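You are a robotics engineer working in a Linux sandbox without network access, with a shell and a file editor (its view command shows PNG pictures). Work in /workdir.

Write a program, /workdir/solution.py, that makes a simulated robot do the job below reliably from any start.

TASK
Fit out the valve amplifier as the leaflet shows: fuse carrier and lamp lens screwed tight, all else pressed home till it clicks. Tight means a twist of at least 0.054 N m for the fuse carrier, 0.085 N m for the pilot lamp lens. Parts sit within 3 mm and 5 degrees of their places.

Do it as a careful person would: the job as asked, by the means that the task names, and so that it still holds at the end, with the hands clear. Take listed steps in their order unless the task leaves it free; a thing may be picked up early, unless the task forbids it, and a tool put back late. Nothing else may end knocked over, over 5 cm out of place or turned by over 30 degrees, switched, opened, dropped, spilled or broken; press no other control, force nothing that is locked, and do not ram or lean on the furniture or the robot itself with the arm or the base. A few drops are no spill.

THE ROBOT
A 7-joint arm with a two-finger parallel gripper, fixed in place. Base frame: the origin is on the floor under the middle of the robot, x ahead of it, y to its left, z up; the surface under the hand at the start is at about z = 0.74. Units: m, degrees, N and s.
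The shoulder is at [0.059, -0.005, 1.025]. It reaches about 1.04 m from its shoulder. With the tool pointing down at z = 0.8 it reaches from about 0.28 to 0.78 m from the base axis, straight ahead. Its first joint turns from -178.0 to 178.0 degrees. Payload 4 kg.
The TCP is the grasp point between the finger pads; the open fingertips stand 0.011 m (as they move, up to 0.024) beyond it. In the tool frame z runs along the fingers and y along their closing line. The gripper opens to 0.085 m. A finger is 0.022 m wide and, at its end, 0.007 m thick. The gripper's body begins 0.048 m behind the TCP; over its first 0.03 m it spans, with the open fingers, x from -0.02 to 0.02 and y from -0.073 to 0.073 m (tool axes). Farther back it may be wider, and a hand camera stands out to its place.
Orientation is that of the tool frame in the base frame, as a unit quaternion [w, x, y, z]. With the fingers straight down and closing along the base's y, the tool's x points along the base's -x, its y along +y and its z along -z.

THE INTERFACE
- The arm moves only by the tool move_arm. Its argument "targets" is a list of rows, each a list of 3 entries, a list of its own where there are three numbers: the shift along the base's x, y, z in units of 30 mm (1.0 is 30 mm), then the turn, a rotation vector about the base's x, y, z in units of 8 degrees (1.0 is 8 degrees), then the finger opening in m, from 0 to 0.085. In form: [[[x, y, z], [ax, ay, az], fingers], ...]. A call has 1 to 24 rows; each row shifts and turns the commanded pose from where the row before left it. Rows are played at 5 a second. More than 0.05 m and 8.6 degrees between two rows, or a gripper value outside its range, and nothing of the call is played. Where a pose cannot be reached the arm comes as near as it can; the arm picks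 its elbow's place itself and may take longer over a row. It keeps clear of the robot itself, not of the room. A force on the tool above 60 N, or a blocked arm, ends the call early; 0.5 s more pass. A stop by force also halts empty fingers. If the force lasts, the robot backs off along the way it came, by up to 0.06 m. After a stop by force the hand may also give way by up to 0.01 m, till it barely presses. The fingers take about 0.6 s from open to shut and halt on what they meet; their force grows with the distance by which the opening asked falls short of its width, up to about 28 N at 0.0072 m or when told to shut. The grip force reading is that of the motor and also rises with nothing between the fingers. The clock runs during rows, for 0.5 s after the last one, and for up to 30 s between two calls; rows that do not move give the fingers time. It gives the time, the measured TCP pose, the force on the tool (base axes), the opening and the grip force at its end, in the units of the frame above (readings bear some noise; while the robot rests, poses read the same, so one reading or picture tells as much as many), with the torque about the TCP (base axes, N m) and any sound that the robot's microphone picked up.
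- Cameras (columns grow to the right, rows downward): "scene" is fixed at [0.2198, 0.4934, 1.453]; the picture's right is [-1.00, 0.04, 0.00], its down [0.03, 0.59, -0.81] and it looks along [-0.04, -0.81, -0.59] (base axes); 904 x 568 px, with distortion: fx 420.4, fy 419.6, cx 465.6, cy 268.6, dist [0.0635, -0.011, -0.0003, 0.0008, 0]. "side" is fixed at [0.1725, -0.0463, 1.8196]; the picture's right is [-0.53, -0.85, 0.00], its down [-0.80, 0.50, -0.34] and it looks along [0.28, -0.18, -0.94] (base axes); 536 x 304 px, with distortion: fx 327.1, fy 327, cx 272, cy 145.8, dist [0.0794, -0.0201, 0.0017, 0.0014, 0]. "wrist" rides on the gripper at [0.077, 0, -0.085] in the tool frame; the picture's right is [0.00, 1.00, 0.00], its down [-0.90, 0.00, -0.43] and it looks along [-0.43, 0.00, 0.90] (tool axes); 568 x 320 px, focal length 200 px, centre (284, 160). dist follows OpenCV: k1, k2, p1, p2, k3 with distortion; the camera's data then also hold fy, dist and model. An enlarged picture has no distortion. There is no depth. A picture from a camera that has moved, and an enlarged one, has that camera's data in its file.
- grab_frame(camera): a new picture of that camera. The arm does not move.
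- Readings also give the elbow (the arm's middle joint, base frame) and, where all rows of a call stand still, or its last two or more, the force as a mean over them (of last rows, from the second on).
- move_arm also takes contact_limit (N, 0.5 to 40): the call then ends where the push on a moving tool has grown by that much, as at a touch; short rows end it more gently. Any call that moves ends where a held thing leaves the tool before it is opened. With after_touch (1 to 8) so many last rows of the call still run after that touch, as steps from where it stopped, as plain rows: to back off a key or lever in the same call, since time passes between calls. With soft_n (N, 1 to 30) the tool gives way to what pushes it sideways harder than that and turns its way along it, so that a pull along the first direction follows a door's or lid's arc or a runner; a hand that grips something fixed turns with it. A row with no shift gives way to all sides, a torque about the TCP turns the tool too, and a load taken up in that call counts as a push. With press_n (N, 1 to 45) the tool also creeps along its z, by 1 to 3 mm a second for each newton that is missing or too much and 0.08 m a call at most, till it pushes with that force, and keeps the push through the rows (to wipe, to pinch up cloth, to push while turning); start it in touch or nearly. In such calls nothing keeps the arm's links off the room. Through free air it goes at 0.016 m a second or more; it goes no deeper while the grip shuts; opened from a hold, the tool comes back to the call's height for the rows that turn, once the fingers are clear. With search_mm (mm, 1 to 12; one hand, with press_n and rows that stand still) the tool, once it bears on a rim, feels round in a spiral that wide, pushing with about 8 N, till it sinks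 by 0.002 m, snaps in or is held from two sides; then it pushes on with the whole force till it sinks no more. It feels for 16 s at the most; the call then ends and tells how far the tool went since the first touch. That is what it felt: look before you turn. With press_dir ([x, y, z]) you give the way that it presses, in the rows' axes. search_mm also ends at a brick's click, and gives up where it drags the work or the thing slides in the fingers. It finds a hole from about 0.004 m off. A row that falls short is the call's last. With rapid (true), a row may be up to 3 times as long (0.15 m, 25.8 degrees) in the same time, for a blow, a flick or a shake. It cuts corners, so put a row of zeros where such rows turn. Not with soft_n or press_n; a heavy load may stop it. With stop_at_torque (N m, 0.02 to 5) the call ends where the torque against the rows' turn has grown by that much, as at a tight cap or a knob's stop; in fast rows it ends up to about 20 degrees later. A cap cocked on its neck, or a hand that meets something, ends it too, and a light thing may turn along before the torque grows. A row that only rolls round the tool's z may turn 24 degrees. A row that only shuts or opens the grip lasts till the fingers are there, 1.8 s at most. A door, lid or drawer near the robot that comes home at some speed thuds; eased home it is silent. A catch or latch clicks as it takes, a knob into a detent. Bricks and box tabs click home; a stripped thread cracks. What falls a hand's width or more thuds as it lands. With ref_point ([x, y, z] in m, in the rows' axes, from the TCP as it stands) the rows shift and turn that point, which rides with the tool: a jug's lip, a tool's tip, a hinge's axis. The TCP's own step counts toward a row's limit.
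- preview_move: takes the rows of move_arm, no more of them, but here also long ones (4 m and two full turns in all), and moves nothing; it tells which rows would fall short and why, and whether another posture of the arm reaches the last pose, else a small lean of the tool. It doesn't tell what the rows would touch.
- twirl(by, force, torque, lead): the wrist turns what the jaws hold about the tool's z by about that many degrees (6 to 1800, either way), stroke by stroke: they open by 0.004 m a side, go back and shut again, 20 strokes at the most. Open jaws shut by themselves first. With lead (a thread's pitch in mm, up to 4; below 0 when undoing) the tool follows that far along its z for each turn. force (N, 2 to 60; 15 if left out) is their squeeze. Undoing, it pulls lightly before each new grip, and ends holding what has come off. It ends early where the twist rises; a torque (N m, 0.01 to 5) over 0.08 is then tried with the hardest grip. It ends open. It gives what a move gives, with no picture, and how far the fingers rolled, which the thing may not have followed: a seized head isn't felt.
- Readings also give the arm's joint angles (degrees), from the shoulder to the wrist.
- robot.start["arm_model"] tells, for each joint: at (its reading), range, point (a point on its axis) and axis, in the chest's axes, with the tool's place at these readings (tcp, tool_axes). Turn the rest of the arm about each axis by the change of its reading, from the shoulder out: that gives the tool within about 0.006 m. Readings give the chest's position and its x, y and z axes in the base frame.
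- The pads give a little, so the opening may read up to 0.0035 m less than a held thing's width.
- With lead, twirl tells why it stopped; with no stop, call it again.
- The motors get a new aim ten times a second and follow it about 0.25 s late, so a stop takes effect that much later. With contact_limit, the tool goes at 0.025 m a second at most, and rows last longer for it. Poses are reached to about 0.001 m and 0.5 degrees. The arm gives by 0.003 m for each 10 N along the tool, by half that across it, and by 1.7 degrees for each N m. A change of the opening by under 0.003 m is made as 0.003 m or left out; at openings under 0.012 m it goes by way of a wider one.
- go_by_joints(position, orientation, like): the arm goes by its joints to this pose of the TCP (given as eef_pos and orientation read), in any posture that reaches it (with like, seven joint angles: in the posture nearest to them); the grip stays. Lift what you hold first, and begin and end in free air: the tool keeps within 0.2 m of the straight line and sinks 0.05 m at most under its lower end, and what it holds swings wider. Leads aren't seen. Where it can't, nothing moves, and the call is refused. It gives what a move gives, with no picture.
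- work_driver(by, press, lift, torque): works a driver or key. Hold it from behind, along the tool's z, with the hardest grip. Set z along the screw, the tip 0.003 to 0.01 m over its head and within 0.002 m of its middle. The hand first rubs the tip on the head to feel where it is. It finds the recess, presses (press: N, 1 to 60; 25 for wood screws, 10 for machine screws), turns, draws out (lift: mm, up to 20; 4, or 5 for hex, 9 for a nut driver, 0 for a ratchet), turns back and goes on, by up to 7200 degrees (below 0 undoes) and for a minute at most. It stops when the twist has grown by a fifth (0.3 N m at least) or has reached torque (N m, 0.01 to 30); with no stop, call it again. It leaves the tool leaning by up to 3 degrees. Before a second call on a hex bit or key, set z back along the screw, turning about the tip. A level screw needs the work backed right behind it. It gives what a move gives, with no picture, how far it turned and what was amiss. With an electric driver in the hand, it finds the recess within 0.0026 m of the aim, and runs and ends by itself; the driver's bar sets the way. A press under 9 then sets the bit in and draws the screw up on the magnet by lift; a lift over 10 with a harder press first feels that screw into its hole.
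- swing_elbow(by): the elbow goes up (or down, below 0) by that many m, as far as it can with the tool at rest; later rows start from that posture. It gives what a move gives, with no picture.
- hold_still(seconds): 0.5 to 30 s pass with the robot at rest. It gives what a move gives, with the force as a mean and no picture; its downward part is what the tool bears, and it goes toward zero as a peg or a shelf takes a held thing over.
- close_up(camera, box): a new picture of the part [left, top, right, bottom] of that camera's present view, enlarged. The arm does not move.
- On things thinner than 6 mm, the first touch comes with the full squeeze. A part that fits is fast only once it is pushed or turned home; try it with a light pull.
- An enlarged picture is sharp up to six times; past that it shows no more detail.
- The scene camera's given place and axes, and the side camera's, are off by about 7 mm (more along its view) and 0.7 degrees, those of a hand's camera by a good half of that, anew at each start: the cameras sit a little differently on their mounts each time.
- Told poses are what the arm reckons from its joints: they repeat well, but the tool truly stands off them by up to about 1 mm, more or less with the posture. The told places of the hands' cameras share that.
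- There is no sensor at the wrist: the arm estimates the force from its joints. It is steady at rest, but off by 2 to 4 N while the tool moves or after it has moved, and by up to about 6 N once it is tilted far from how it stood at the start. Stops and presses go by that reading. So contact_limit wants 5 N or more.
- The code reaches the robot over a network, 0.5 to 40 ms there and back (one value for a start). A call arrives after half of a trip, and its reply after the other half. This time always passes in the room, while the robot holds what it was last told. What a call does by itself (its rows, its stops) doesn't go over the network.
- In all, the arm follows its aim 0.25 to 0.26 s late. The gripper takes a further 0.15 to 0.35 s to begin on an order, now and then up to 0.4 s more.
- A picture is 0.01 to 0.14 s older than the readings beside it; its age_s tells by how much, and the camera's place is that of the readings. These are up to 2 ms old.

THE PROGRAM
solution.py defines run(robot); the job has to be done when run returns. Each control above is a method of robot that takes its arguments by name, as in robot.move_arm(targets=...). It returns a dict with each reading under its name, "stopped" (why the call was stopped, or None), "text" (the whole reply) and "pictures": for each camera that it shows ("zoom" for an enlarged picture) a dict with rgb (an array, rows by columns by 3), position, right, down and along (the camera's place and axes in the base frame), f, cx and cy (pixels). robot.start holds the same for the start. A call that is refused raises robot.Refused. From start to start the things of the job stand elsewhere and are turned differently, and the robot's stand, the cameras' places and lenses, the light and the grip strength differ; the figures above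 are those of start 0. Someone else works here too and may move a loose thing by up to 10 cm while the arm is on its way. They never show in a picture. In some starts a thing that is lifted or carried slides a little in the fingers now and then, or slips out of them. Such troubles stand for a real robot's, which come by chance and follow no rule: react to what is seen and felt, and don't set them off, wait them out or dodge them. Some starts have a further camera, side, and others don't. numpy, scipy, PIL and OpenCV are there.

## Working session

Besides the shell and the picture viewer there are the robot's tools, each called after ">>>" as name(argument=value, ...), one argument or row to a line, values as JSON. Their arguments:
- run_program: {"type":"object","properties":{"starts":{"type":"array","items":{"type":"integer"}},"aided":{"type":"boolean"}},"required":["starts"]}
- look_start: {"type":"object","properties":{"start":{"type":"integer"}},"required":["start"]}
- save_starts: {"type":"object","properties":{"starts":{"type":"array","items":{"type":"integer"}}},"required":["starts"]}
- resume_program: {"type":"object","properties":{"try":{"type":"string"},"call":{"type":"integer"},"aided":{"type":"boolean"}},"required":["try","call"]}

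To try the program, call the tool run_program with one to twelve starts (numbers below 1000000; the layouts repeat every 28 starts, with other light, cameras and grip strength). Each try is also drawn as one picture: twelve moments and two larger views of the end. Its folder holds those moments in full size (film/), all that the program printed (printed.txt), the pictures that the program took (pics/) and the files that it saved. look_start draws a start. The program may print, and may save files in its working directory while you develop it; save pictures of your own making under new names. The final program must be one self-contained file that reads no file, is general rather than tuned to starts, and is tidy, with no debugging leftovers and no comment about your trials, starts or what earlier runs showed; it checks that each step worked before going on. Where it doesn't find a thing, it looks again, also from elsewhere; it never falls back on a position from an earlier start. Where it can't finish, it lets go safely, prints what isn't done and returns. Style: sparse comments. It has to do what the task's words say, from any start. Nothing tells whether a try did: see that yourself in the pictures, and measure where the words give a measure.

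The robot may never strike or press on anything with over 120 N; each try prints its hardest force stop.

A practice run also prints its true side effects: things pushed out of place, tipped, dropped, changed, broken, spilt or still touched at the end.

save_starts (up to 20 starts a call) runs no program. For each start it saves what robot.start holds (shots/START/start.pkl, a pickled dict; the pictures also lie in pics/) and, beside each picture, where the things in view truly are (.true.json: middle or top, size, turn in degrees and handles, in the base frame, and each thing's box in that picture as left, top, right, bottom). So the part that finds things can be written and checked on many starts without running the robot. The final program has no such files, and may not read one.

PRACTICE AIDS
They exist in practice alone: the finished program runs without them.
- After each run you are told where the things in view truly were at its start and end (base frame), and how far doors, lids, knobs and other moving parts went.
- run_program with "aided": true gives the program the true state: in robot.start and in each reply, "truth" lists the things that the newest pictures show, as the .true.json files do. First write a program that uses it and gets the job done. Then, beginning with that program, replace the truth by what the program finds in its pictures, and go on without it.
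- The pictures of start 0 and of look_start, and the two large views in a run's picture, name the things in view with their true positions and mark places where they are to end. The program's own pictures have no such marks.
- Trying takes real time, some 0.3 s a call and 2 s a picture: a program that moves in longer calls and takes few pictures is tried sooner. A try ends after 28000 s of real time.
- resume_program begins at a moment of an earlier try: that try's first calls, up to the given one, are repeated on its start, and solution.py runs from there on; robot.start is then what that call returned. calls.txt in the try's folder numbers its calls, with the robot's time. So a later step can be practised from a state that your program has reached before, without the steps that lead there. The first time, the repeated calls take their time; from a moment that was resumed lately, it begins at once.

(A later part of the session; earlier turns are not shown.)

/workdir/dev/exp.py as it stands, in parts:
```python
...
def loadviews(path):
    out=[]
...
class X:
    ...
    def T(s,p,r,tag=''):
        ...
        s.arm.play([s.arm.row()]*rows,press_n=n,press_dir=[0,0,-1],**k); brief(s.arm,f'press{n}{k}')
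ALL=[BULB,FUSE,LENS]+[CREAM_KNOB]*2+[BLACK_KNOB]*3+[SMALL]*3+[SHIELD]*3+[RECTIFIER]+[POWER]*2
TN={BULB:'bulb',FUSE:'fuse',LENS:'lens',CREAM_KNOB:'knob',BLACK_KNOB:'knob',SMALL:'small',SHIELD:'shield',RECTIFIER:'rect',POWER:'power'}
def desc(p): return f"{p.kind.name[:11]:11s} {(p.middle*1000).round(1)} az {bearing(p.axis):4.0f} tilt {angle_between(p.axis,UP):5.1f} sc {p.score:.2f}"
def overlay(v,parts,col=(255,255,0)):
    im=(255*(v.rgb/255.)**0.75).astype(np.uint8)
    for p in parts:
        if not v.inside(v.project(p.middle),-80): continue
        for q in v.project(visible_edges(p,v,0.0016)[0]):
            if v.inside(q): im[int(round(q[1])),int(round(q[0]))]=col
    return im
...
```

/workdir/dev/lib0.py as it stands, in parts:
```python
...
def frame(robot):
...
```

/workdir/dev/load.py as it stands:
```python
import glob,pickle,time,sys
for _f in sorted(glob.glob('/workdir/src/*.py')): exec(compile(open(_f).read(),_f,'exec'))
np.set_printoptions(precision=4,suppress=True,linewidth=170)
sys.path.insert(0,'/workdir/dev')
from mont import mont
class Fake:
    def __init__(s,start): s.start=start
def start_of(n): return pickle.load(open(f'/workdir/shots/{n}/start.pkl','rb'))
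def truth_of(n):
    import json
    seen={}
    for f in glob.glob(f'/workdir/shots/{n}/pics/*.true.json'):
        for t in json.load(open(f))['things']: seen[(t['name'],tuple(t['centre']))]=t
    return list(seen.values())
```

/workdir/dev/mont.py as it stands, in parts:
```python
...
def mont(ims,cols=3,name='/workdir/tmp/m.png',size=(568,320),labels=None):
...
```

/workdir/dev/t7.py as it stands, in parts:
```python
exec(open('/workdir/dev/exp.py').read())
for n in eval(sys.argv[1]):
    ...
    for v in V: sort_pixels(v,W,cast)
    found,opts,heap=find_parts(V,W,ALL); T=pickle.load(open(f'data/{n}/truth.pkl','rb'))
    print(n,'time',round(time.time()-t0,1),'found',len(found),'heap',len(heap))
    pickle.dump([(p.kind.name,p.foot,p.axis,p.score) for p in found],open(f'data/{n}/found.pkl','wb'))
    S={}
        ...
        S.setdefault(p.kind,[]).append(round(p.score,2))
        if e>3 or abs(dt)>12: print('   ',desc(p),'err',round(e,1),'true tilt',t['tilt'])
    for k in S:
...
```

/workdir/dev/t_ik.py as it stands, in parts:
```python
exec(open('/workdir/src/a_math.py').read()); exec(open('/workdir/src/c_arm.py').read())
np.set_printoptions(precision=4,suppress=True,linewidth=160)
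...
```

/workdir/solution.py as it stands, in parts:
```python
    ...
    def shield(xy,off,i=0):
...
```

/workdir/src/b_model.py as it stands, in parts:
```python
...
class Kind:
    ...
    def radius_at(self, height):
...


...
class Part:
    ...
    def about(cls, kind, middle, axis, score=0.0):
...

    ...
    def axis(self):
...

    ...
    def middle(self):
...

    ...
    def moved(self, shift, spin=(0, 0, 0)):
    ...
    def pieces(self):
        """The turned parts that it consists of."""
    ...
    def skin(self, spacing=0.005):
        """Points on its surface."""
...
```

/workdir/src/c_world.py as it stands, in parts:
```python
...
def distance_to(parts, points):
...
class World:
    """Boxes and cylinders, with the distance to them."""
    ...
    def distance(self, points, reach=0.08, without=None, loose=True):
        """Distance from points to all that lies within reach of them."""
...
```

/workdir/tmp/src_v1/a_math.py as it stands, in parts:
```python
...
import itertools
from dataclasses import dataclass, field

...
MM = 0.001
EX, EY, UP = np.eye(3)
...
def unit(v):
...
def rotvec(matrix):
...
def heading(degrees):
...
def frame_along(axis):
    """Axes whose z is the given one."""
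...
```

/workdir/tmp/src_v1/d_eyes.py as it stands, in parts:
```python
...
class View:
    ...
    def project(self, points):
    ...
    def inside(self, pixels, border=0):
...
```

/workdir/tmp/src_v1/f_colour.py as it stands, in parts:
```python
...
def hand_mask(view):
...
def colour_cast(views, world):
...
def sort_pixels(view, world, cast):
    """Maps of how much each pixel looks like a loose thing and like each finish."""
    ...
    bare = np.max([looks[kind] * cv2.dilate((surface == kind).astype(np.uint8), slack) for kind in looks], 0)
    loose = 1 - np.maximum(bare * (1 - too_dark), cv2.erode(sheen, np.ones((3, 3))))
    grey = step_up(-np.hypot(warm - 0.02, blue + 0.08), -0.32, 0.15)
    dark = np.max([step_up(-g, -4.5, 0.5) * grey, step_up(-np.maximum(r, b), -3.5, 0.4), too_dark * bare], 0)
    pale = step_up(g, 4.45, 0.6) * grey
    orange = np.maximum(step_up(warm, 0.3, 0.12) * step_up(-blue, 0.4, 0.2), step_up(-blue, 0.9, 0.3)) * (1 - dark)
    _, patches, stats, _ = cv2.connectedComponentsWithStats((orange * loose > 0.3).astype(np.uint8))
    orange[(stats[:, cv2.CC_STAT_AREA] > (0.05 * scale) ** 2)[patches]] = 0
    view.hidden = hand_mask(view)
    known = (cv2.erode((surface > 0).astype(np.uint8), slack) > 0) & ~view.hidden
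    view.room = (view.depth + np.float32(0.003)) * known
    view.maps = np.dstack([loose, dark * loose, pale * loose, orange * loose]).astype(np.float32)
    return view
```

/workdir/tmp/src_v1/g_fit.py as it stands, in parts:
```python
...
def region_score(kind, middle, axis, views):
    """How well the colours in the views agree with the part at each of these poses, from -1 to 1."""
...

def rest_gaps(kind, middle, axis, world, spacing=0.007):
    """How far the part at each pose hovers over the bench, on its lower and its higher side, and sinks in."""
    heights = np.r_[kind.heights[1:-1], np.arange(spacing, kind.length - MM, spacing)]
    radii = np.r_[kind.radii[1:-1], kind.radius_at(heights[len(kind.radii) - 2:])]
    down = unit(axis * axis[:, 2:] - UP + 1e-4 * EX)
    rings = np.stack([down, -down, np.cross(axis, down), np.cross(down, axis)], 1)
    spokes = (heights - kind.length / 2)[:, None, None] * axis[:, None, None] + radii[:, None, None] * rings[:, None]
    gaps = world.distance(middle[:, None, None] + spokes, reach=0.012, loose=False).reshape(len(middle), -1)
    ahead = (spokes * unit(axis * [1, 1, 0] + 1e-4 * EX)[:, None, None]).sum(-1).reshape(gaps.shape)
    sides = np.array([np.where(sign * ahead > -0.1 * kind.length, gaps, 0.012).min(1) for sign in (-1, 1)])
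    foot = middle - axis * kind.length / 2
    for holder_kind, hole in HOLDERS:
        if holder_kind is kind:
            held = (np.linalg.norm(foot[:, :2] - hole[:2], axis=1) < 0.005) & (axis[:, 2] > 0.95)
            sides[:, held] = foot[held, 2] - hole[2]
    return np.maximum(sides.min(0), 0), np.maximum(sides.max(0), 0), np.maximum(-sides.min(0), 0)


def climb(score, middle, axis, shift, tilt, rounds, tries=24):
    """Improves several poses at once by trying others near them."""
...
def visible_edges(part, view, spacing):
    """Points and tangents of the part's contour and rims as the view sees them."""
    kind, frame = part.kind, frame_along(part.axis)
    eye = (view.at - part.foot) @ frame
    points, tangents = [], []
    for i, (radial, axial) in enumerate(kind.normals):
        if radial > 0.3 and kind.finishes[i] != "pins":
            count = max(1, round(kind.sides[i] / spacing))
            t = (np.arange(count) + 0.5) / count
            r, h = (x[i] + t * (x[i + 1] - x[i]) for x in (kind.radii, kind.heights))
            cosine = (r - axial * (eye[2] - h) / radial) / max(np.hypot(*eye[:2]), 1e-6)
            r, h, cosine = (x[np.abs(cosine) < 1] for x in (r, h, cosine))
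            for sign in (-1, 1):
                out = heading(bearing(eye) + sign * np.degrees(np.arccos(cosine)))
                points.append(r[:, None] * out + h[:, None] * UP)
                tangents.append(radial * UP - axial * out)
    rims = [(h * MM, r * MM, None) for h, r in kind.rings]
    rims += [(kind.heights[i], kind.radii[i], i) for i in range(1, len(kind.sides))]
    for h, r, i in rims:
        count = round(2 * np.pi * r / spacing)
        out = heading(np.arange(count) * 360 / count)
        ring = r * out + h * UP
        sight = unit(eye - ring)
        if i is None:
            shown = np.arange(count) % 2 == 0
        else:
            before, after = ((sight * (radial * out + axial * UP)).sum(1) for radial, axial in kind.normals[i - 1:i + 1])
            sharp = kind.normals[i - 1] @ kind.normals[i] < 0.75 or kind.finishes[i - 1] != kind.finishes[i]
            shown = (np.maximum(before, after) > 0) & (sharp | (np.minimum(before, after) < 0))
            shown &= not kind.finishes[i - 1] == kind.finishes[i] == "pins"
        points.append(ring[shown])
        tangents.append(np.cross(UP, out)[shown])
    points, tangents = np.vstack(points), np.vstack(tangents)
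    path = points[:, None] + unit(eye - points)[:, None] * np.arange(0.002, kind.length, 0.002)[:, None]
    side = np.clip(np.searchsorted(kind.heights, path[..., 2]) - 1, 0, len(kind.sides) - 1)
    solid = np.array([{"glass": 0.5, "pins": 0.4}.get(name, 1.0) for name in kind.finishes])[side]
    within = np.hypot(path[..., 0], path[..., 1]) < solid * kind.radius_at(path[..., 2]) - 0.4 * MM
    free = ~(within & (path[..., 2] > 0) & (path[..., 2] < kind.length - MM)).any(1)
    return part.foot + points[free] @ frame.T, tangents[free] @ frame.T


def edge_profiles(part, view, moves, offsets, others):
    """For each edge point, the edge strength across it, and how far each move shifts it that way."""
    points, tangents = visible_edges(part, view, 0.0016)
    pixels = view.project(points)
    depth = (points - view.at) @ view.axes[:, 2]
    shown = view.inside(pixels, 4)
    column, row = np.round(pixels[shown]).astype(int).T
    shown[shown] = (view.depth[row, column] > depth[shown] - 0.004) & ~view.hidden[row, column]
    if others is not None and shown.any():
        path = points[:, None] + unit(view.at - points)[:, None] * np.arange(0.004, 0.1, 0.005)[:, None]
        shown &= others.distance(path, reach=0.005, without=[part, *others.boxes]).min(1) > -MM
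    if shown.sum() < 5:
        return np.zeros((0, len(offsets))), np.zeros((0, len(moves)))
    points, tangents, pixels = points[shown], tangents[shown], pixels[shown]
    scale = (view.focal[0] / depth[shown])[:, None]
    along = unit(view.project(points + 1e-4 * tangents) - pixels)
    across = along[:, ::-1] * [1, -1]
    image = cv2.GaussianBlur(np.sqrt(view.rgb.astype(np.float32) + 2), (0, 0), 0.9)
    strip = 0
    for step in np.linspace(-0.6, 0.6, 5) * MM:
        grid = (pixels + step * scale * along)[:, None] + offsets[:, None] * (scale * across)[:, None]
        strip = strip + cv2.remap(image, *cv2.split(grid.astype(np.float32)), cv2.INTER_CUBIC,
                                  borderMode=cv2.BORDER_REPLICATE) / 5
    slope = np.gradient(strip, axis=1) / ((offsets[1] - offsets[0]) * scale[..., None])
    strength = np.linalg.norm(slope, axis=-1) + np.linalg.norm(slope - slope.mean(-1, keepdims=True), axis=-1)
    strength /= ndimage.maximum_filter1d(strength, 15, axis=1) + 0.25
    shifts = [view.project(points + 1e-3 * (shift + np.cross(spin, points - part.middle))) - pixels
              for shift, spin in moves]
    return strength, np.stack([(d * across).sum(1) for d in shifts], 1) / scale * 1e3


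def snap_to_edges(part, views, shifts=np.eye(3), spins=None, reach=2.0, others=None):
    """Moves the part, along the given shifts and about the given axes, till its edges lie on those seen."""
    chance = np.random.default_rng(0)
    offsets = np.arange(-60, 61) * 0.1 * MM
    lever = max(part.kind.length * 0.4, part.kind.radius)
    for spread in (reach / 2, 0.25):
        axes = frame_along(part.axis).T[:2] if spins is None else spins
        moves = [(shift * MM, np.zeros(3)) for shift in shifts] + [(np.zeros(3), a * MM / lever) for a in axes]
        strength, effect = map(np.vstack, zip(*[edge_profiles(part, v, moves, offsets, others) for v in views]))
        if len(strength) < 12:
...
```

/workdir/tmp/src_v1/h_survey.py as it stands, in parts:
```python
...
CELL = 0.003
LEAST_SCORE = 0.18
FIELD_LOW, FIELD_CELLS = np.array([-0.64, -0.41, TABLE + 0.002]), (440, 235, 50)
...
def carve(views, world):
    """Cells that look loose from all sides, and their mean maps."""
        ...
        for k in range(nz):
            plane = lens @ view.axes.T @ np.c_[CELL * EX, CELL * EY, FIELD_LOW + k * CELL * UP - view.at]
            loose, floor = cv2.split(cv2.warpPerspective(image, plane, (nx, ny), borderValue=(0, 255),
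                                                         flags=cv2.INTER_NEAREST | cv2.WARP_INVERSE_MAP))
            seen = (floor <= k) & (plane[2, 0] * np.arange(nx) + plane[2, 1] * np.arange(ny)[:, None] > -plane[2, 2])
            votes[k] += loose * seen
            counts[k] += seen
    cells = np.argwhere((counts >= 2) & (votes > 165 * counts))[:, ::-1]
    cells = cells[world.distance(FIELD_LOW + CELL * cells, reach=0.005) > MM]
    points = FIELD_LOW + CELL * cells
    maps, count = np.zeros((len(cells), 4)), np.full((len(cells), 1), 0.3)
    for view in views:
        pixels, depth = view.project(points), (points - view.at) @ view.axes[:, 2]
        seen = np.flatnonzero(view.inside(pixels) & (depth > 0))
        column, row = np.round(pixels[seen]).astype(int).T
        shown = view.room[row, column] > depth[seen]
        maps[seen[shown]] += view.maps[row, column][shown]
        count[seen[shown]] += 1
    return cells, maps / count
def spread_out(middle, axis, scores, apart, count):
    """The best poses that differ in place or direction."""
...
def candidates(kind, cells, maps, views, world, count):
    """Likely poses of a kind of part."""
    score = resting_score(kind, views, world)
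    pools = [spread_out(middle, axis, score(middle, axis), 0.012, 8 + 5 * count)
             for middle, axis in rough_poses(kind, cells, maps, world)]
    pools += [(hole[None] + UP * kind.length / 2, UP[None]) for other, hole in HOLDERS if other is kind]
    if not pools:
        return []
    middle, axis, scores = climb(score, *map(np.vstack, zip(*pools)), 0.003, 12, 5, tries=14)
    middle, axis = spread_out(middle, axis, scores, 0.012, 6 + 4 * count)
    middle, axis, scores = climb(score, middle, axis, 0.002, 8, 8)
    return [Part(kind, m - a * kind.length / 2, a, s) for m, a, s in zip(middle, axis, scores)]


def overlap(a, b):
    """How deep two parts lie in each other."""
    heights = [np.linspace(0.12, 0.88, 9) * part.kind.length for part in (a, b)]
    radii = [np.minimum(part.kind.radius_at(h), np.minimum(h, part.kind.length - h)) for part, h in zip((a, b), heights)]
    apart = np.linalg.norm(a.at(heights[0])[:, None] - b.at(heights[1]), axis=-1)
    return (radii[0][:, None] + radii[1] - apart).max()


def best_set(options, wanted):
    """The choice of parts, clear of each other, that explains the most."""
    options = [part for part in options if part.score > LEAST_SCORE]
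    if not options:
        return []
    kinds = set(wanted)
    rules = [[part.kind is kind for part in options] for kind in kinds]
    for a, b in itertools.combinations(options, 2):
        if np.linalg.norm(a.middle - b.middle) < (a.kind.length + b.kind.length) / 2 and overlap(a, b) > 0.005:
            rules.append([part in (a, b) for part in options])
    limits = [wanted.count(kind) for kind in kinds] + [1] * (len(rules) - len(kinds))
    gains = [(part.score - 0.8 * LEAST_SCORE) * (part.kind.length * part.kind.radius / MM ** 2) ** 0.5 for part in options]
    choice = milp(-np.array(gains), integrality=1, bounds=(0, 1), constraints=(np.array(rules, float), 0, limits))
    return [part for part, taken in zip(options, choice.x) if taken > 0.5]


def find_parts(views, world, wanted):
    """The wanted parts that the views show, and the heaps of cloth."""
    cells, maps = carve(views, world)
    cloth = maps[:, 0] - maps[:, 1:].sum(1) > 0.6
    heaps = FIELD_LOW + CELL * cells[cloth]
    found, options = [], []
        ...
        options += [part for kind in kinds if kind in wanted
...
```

```bash
cd /workdir; python3 - <<'E'
s=open('src/g_fit.py').read()
old=s[s.index('    foot = middle - axis * kind.length / 2\n    for holder_kind'):s.index('    return np.maximum(sides.min(0), 0)')]
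new='''    foot = middle - axis * kind.length / 2
    for hole, play in holes_for(kind):
        held = (np.linalg.norm(foot[:, :2] - hole[:2], axis=1) < 0.005) & (axis[:, 2] > 0.95)
        rise = foot[held, 2] - hole[2]
        sides[:, held] = rise - rise.clip(0, play)
'''
s=s.replace(old,new)
s=s.replace('''def rest_gaps(''','''def holes_for(kind):
    """Where the foot of such a part is when it stands in something, and how much higher it may be."""
    return ([(part.foot, 0) for part in HOLDERS if part.kind is kind]
            + [(seat.home.foot, seat.rim - seat.home.foot[2]) for seat in SEATS if seat.home.kind is kind])


def rest_gaps(''')
s=s.replace('''    kind, frame = part.kind, frame_along(part.axis)
    eye =''','''    kind, frame = part.kind, part.frame
    eye =''')
s=s.replace("for i in range(1, len(kind.sides))]\n    for h, r, i in rims:","for i in range(1, len(kind.sides)) if kind.grips]\n    for h, r, i in rims:")
s=s.replace('''    points, tangents = np.vstack(points), np.vstack(tangents)
''','''    points, tangents = (np.vstack([np.zeros((0, 3)), *x]) for x in (points, tangents))
''')
old=s[s.index('def edge_profiles'):]
new='''def edge_profiles(part, view, moves, offsets, others):
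    """For each edge point, the edge strength across it, and how far each move shifts it that way."""
    points, tangents = map(np.vstack, zip(*[visible_edges(piece, view, 0.0016) for piece in part.pieces()]))
    pixels = view.project(points)
    depth = (points - view.at) @ view.axes[:, 2]
    shown = view.inside(pixels, 4)
    column, row = np.round(pixels[shown]).astype(int).T
    shown[shown] = (view.depth[row, column] > depth[shown] - 0.004) & ~view.hidden[row, column]
    path = points[:, None] + unit(view.at - points)[:, None] * np.arange(0.004, 0.1, 0.005)[:, None]
    shown &= distance_to(others, path).min(1) > -MM
    if shown.sum() < 5:
        return np.zeros((0, len(offsets))), np.zeros((0, len(moves)))
    points, tangents, pixels = points[shown], tangents[shown], pixels[shown]
    scale = (view.focal[0] / depth[shown])[:, None]
    along = unit(view.project(points + 1e-4 * tangents) - pixels)
    across = along[:, ::-1] * [1, -1]
    strip = 0
    for step in np.linspace(-0.6, 0.6, 5) * MM:
        grid = (pixels + step * scale * along)[:, None] + offsets[:, None] * (scale * across)[:, None]
        strip = strip + cv2.remap(view.soft, *cv2.split(grid.astype(np.float32)), cv2.INTER_CUBIC,
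                                  borderMode=cv2.BORDER_REPLICATE) / 5
    slope = np.gradient(strip, axis=1) / ((offsets[1] - offsets[0]) * scale[..., None])
    strength = np.linalg.norm(slope, axis=-1) + np.linalg.norm(slope - slope.mean(-1, keepdims=True), axis=-1)
    strength /= ndimage.maximum_filter1d(strength, 15, axis=1) + 0.25
    shifts = [view.project(points + 1e-3 * (shift + np.cross(spin, points - part.middle))) - pixels
              for shift, spin in moves]
    return strength, np.stack([(d * across).sum(1) for d in shifts], 1) / scale * 1e3


def snap_to_edges(part, views, shifts=np.eye(3), spins=None, reach=2.0, others=()):
    """The part moved, along these shifts and about these axes, till its edges lie on those seen."""
    chance = np.random.default_rng(0)
    offsets = np.arange(-60, 61) * 0.1 * MM
    lever = max(part.kind.length * 0.4, part.kind.radius)
    others = [other for other in others if other is not part and np.linalg.norm(other.middle - part.middle) < 0.16]
    for spread in (reach / 2, 0.25):
        axes = part.frame.T[:3 if part.kind is HANDLE else 2] if spins is None else spins
        moves = [(shift * MM, np.zeros(3)) for shift in shifts] + [(np.zeros(3), a * MM / lever) for a in axes]
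        strength, effect = map(np.vstack, zip(*[edge_profiles(part, v, moves, offsets, others) for v in views]))
        if len(strength) < 12:
            return replace(part, score=0.0)
        best, rows = np.zeros(len(moves)), np.arange(len(strength))
        for size in np.geomspace(spread, 0.04, 12):
            smooth = ndimage.gaussian_filter1d(strength, max(size * 3, 0.5), axis=1)
            trials = best + size * chance.normal(size=(400, len(moves)))
            place = np.clip((trials @ effect.T - offsets[0]) / (offsets[1] - offsets[0]) + 0.5, 0, len(offsets) - 1)
            scores = smooth[rows, place.astype(int)].mean(1)
            best = trials[np.argsort(-scores)[:12]].mean(0)
        part = part.moved(*np.tensordot(best, np.array(moves), 1))
    return replace(part, score=scores.max() - strength.mean())


def hole_contrast(shield, views):
    """How plainly the views show the small hole of the closed end at the shield's top rather than at its foot."""
    total = 0
    ring = heading(np.arange(0, 360, 10)) @ shield.frame.T
    for view in views:
        for sign, end in ((1, shield.at(shield.kind.length)), (-1, shield.foot)):
            facing = sign * unit(view.at - end) @ shield.axis
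            points = end + np.array([3.7, 4.4, 6.6, 7.5])[:, None, None] * MM * ring
            u, v = cv2.split(view.project(points).astype(np.float32))
            if facing > 0.25 and (cv2.remap(view.room, u, v, cv2.INTER_NEAREST) > (end - view.at) @ view.axes[:, 2]).all():
                light = np.log(cv2.remap(view.soft, u, v, cv2.INTER_LINEAR).mean(-1))
                step = np.abs(light[2] - light[1]) - np.abs(light[3] - light[2]) - np.abs(light[1] - light[0])
                total += sign * facing * np.clip(np.median(step) - 0.03, -0.1, 0.1) * 10
    return total


'''
s=s.replace(old,new); open('src/g_fit.py','w').write(s)
s=open('src/a_math.py').read().replace('dataclass, field','dataclass, replace'); open('src/a_math.py','w').write(s)
s=open('src/f_colour.py').read().replace('''    view.hidden = hand_mask(view)
''','''    view.hidden = hand_mask(view)
    view.soft = cv2.GaussianBlur(np.sqrt(view.rgb.astype(np.float32) + 2), (0, 0), 0.9)
'''); open('src/f_colour.py','w').write(s)

s=open('src/h_survey.py').read()
s=s.replace("cells = cells[world.distance(FIELD_LOW + CELL * cells, reach=0.005) > MM]","points = FIELD_LOW + CELL * cells\n    cells = cells[(world.distance(points, reach=0.005, loose=False) > MM) & (distance_to(world.fitted, points) > 0.003)]")
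s=s.replace("pools += [(hole[None] + UP * kind.length / 2, UP[None]) for other, hole in HOLDERS if other is kind]\n    if not pools:\n        return []\n    middle, axis, scores = climb(score, *map(np.vstack, zip(*pools)), 0.003, 12, 5, tries=14)\n    middle, axis = spread_out(middle, axis, scores, 0.012, 6 + 4 * count)\n    middle, axis, scores = climb(score, middle, axis, 0.002, 8, 8)\n    return [Part(kind, m - a * kind.length / 2, a, s) for m, a, s in zip(middle, axis, scores)]",
'''if pools:
        pools = [spread_out(*climb(score, *map(np.vstack, zip(*pools)), 0.003, 12, 5, tries=14), 0.012, 6 + 4 * count)]
    pools += [(hole[None] + UP * (kind.length + play) / 2, UP[None]) for hole, play in holes_for(kind)]
    if not pools:
        return []
    return [Part.about(kind, *pose) for pose in zip(*climb(score, *map(np.vstack, zip(*pools)), 0.002, 8, 8))]


def handle_score(handle, views):
    return np.mean([region_score(piece.kind, piece.middle[None], piece.axis[None], views)[0] * weight
                    for piece, weight in zip(handle.pieces(), (1.8, 0.6, 0, 0.6, 0)) if weight])


def handle_candidates(cells, maps, views, world):
    """Handles in their holes, and handles with their bar on a steel rod that lies somewhere."""
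    handles = [part for part in HOLDERS + [seat.home for seat in SEATS] if part.kind is HANDLE]
    handles = [replace(handle, score=handle_score(handle, views)) for handle in handles]
    for bar in candidates(BAR, cells, maps, views, world, 2):
        around = []
        for up in heading(np.arange(0, 360, 10)) @ bar.frame.T if bar.score > LEAST_SCORE else ():
            handle = Part(HANDLE, bar.middle - BAR_HEIGHT * up, np.c_[np.cross(bar.axis, up), bar.axis, up])
            if world.distance(handle.skin(0.02), reach=0.01, loose=False).min() > -0.004:
                around.append(replace(handle, score=handle_score(handle, views)))
        handles += sorted(around, key=lambda handle: -handle.score)[:1]
    return handles''')
old=s[s.index('def overlap'):s.index('def best_set')]
new='''def overlap(a, b):
    """How deep two parts lie in each other."""
    balls = []
    for part in (a, b):
        rows = []
        for piece in part.pieces():
            length = piece.kind.length
            h = np.linspace(0.12, 0.88, 9) * length
            rows.append(np.c_[piece.at(h), np.minimum(piece.kind.radius_at(h), np.minimum(h, length - h))])
        balls.append(np.vstack(rows))
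    a, b = balls[0][:, None], balls[1]
    return (a[..., 3] + b[:, 3] - np.linalg.norm(a[..., :3] - b[:, :3], axis=-1)).max()


'''
s=s.replace(old,new)
s=s.replace("    options = [part for part in options if part.score > LEAST_SCORE]\n","    options = [part for part in options if part.score > LEAST_SCORE and part.kind in wanted]\n")
s=s.replace("np.linalg.norm(a.middle - b.middle) < (a.kind.length + b.kind.length) / 2 and","np.linalg.norm(a.middle - b.middle) < 0.1 and")
s=s.replace("    gains = [(part.score - 0.8 * LEAST_SCORE) * (part.kind.length * part.kind.radius / MM ** 2) ** 0.5 for part in options]",
"    sizes = [sum(piece.kind.length * piece.kind.radius for piece in part.pieces()) ** 0.5 / MM for part in options]\n    gains = [(part.score - 0.8 * LEAST_SCORE) * size for part, size in zip(options, sizes)]")
old=s[s.index('def find_parts'):]
new='''def cloth_heaps(cells):
    """Cylinders that fill the rags lying on the table."""
    ground = np.zeros(FIELD_CELLS[:2], bool)
    ground[tuple(cells[cells[:, 2] == 1, :2].T)] = True
    inward = ndimage.distance_transform_edt(ndimage.binary_closing(np.pad(ground, 3, "edge"), iterations=3))[3:-3, 3:-3]
    spots = np.argwhere(inward[::8, ::8] >= 5) * 8
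    return [(FIELD_LOW + CELL * np.r_[spot, 0], UP, min(0.01 + 1.2 * CELL * inward[tuple(spot)], 0.07), 0.016)
            for spot in spots]


def find_parts(views, world, wanted):
    """The wanted parts that the views show, and the heaps of cloth."""
    cells, maps = carve(views, world)
    cloth = maps[:, 0] - maps[:, 1:].sum(1) > 0.6
    free = np.flatnonzero(~cloth)
    options = handle_candidates(cells[free], maps[free], views, world) if HANDLE in wanted else []
    found = best_set([part for part in options if part.axis[2] > 0.9], wanted)
    for kinds in ((RECTIFIER, POWER, SHIELD), (SMALL, LENS), (FUSE, BULB, CREAM_KNOB, BLACK_KNOB)):
        sure = [part for part in found if part.score > 0.35 and (part.kind.radius > 0.012 or part.axis[2] > 0.9)]
        left = free[distance_to(sure, FIELD_LOW + CELL * cells[free]) > 0.003]
        options += [part for kind in kinds if kind in wanted
                    for part in candidates(kind, cells[left], maps[left], views, world, wanted.count(kind))]
        options = [part for part in options if all(overlap(part, other) < 0.005 for other in world.fitted
                                                   if (part.kind, other.kind) not in ((LENS, BULB), (SHIELD, SMALL)))]
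        found = best_set(options, wanted)
    return found, cloth_heaps(cells[cloth]), options


'''
s=s.replace(old,new); open('src/h_survey.py','w').write(s)

s=open('dev/exp.py').read()
s=s.replace("ALL=[BULB,FUSE,LENS]+","ALL=[HANDLE,HANDLE,BULB,FUSE,LENS]+").replace("TN={BULB","TN={HANDLE:'handle',BULB").replace("v.project(visible_edges(p,v,0.0016)[0])","v.project(np.vstack([visible_edges(x,v,0.0016)[0] for x in p.pieces()]))")
open('dev/exp.py','w').write(s)
s=open('dev/t7.py').read()
s=s.replace("found,opts,heap=","found,heap,opts=").replace("p.foot,p.axis,p.score","p.foot,p.frame,p.score").replace("if e>3 or abs(dt)>12:","if (e>4 or abs(dt)>15) and p.kind not in (HANDLE,CREAM_KNOB) or p.kind is HANDLE and p.axis[2]<0.99:")
s=s.replace("    S={}\n","    S={}; pickle.dump(heap,open(f'data/{n}/heap.pkl','wb'))\n")
open('dev/t7.py','w').write(s)
E
export OMP_NUM_THREADS=1; (python3 dev/t7.py "(0,1,2,4,6)" > tmp/a.txt 2>&1 &  python3 dev/t7.py "(8,9,10,12,13)" > tmp/b.txt 2>&1; wait); cat tmp/a.txt tmp/b.txt
```

```text
0 time 13.5 found 17 heap 79
     pilot b:0.48/-0.51 fuse ca:0.65/-0.21 lamp le:0.56/0.12 cream k:0.66,0.65/-0.39 black k:0.58,0.56,0.59/-0.57 small v:0.67,0.64,0.65/0.3 valve s:0.77,0.7,0.44/-0.16 rectifi:0.5/-0.22 power v:0.62,0.58/-0.11
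1 time 15.2 found 17 heap 76
     pilot b:0.42/-0.57 fuse ca:0.51/-0.21 lamp le:0.5/0.07 cream k:0.59,0.58/-0.47 black k:0.55,0.55,0.49/-0.57 small v:0.6,0.56,0.56/-0.07 valve s:0.73,0.7,0.38/0.01 rectifi:0.46/-0.26 power v:0.74,0.57/-0.07
2 time 15.0 found 17 heap 78
     pilot b:0.57/-0.67 fuse ca:0.52/-0.23 lamp le:0.65/0.06 cream k:0.55,0.52/-0.46 black k:0.57,0.57,0.51/-0.55 small v:0.7,0.71,0.72/-0.12 valve s:0.79,0.72,0.5/0.03 rectifi:0.47/-0.15 power v:0.63,0.56/-0.04
4 time 13.5 found 17 heap 74
     pilot b:0.54/-0.68 fuse ca:0.61/0.44 lamp le:0.73/-0.07 cream k:0.59,0.49/-0.5 black k:0.62,0.62,0.54/-0.65 small v:0.72,0.66,0.69/-0.13 valve s:0.77,0.77,0.75/-0.01 rectifi:0.53/-0.31 power v:0.69,0.59/-0.12
6 time 15.2 found 17 heap 77
     pilot b:0.54/-0.59 fuse ca:0.55/-0.39 lamp le:0.7/-0.05 cream k:0.75,0.62/-0.48 black k:0.66,0.66,0.53/-0.57 small v:0.75,0.7,0.66/-0.14 valve s:0.74,0.73,0.5/-0.0 rectifi:0.55/-0.24 power v:0.68,0.64/-0.09
8 time 16.3 found 17 heap 79
     pilot b:0.49/-0.68 fuse ca:0.58/-0.21 lamp le:0.78/-0.01 cream k:0.71,0.25/-0.49 black k:0.62,0.57,0.66/-0.64 small v:0.66,0.64,0.67/0.09 valve s:0.74,0.69,0.73/0.01 rectifi:0.53/-0.22 power v:0.42,0.55/-0.08
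9 time 13.0 found 17 heap 76
     pilot b:0.49/-0.53 fuse ca:0.58/0.19 lamp le:0.72/-0.17 cream k:0.68,0.61/-0.45 black k:0.68,0.64,0.52/-0.62 small v:0.68,0.7,0.71/0.09 valve s:0.76,0.73,0.66/0.06 rectifi:0.55/-0.22 power v:0.46,0.55/-0.18
10 time 13.9 found 17 heap 80
     pilot b:0.55/-0.58 fuse ca:0.58/-0.36 lamp le:0.69/-0.55 cream k:0.6,0.41/-0.48 black k:0.62,0.62,0.58/-0.58 small v:0.65,0.69,0.68/-0.13 valve s:0.78,0.74,0.46/-0.01 rectifi:0.5/-0.25 power v:0.65,0.5/-0.09
12 time 13.2 found 17 heap 78
    rectifier   [-509.6   75.5  758.6] az   60 tilt  85.1 sc 0.51 err 4.8 true tilt 86
     pilot b:0.54/-0.68 fuse ca:0.55/-0.37 lamp le:0.54/0.04 cream k:0.68,0.58/-0.49 black k:0.63,0.62,0.51/-0.57 small v:0.62,0.65,0.68/-0.12 valve s:0.75,0.78,0.44/-0.04 rectifi:0.51/-0.19 power v:0.58,0.53/-0.1
13 time 16.4 found 17 heap 77
     pilot b:0.53/-0.69 fuse ca:0.54/-0.25 lamp le:0.69/0.13 cream k:0.76,0.54/-0.45 black k:0.54,0.51,0.5/-0.55 small v:0.58,0.61,0.61/-0.11 valve s:0.69,0.63,0.65/0.03 rectifi:0.5/-0.15 power v:0.66,0.65/-0.07
```

```bash
cd /workdir; cat > dev/t12.py <<'E'
exec(open('/workdir/dev/exp.py').read())
ims=[]
for n in (0,2,10):
    W=World(); V=loadviews(f'data/{n}/shots.pkl')[:20]; cast=colour_cast(V[::4],W)
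    for v in V: sort_pixels(v,W,cast)
    H=[h for h in HOLDERS if h.kind is HANDLE]
    for h in H:
        print(n,[round(float(region_score(p.kind,p.middle[None],p.axis[None],V)[0]),2) for p in h.pieces()])
        g=snap_to_edges(h,V[:6],others=H); print((g.foot*1000).round(1),rotvec(g.frame).round(1),g.score)
    for i in (0,2,5):
        v=V[i]; mm=v.maps
        im=np.dstack([mm[...,3]+mm[...,2],mm[...,2],mm[...,1]+mm[...,2]])+0.35*np.maximum(mm[...,:1]-mm[...,1:].sum(-1,keepdims=True),0)*[0,1,0]
        u,w=np.clip(v.project(np.array([0.28,0.02,0.8])),100,[468,220]).astype(int)
        ims+=[overlay(v,H)[w-100:w+100,u-100:u+100],(im.clip(0,1)*255).astype(np.uint8)[w-100:w+100,u-100:u+100]]
mont(ims,6,size=(320,320))
E
python3 dev/t12.py
```

```text
0 [0.45, -0.4, -0.72, -0.51, -0.7]
[250.4  19.6 758.6] [-0.3 -0.5  0. ] 0.24548042694629046
0 [0.44, -0.49, -0.74, -0.54, -0.72]
[310.4  19.7 758.6] [-0.1 -0.3 -0.2] 0.2483492376677886
2 [0.41, -0.43, -0.74, -0.53, -0.73]
[249.2  19.9 758.8] [-0.   0.6 -0.1] 0.23556232651740977
2 [0.46, -0.43, -0.75, -0.55, -0.75]
[308.6  20.2 758.6] [-0.2  1.6 -0.1] 0.243370071155464
10 [0.41, -0.44, -0.73, -0.57, -0.73]
[250.4  19.8 758.6] [-0.  -0.4  0.3] 0.21306782132944702
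10 [0.46, -0.47, -0.75, -0.56, -0.75]
[310.6  19.9 758.8] [ 0.4 -0.3  0. ] 0.23222108420025694
```

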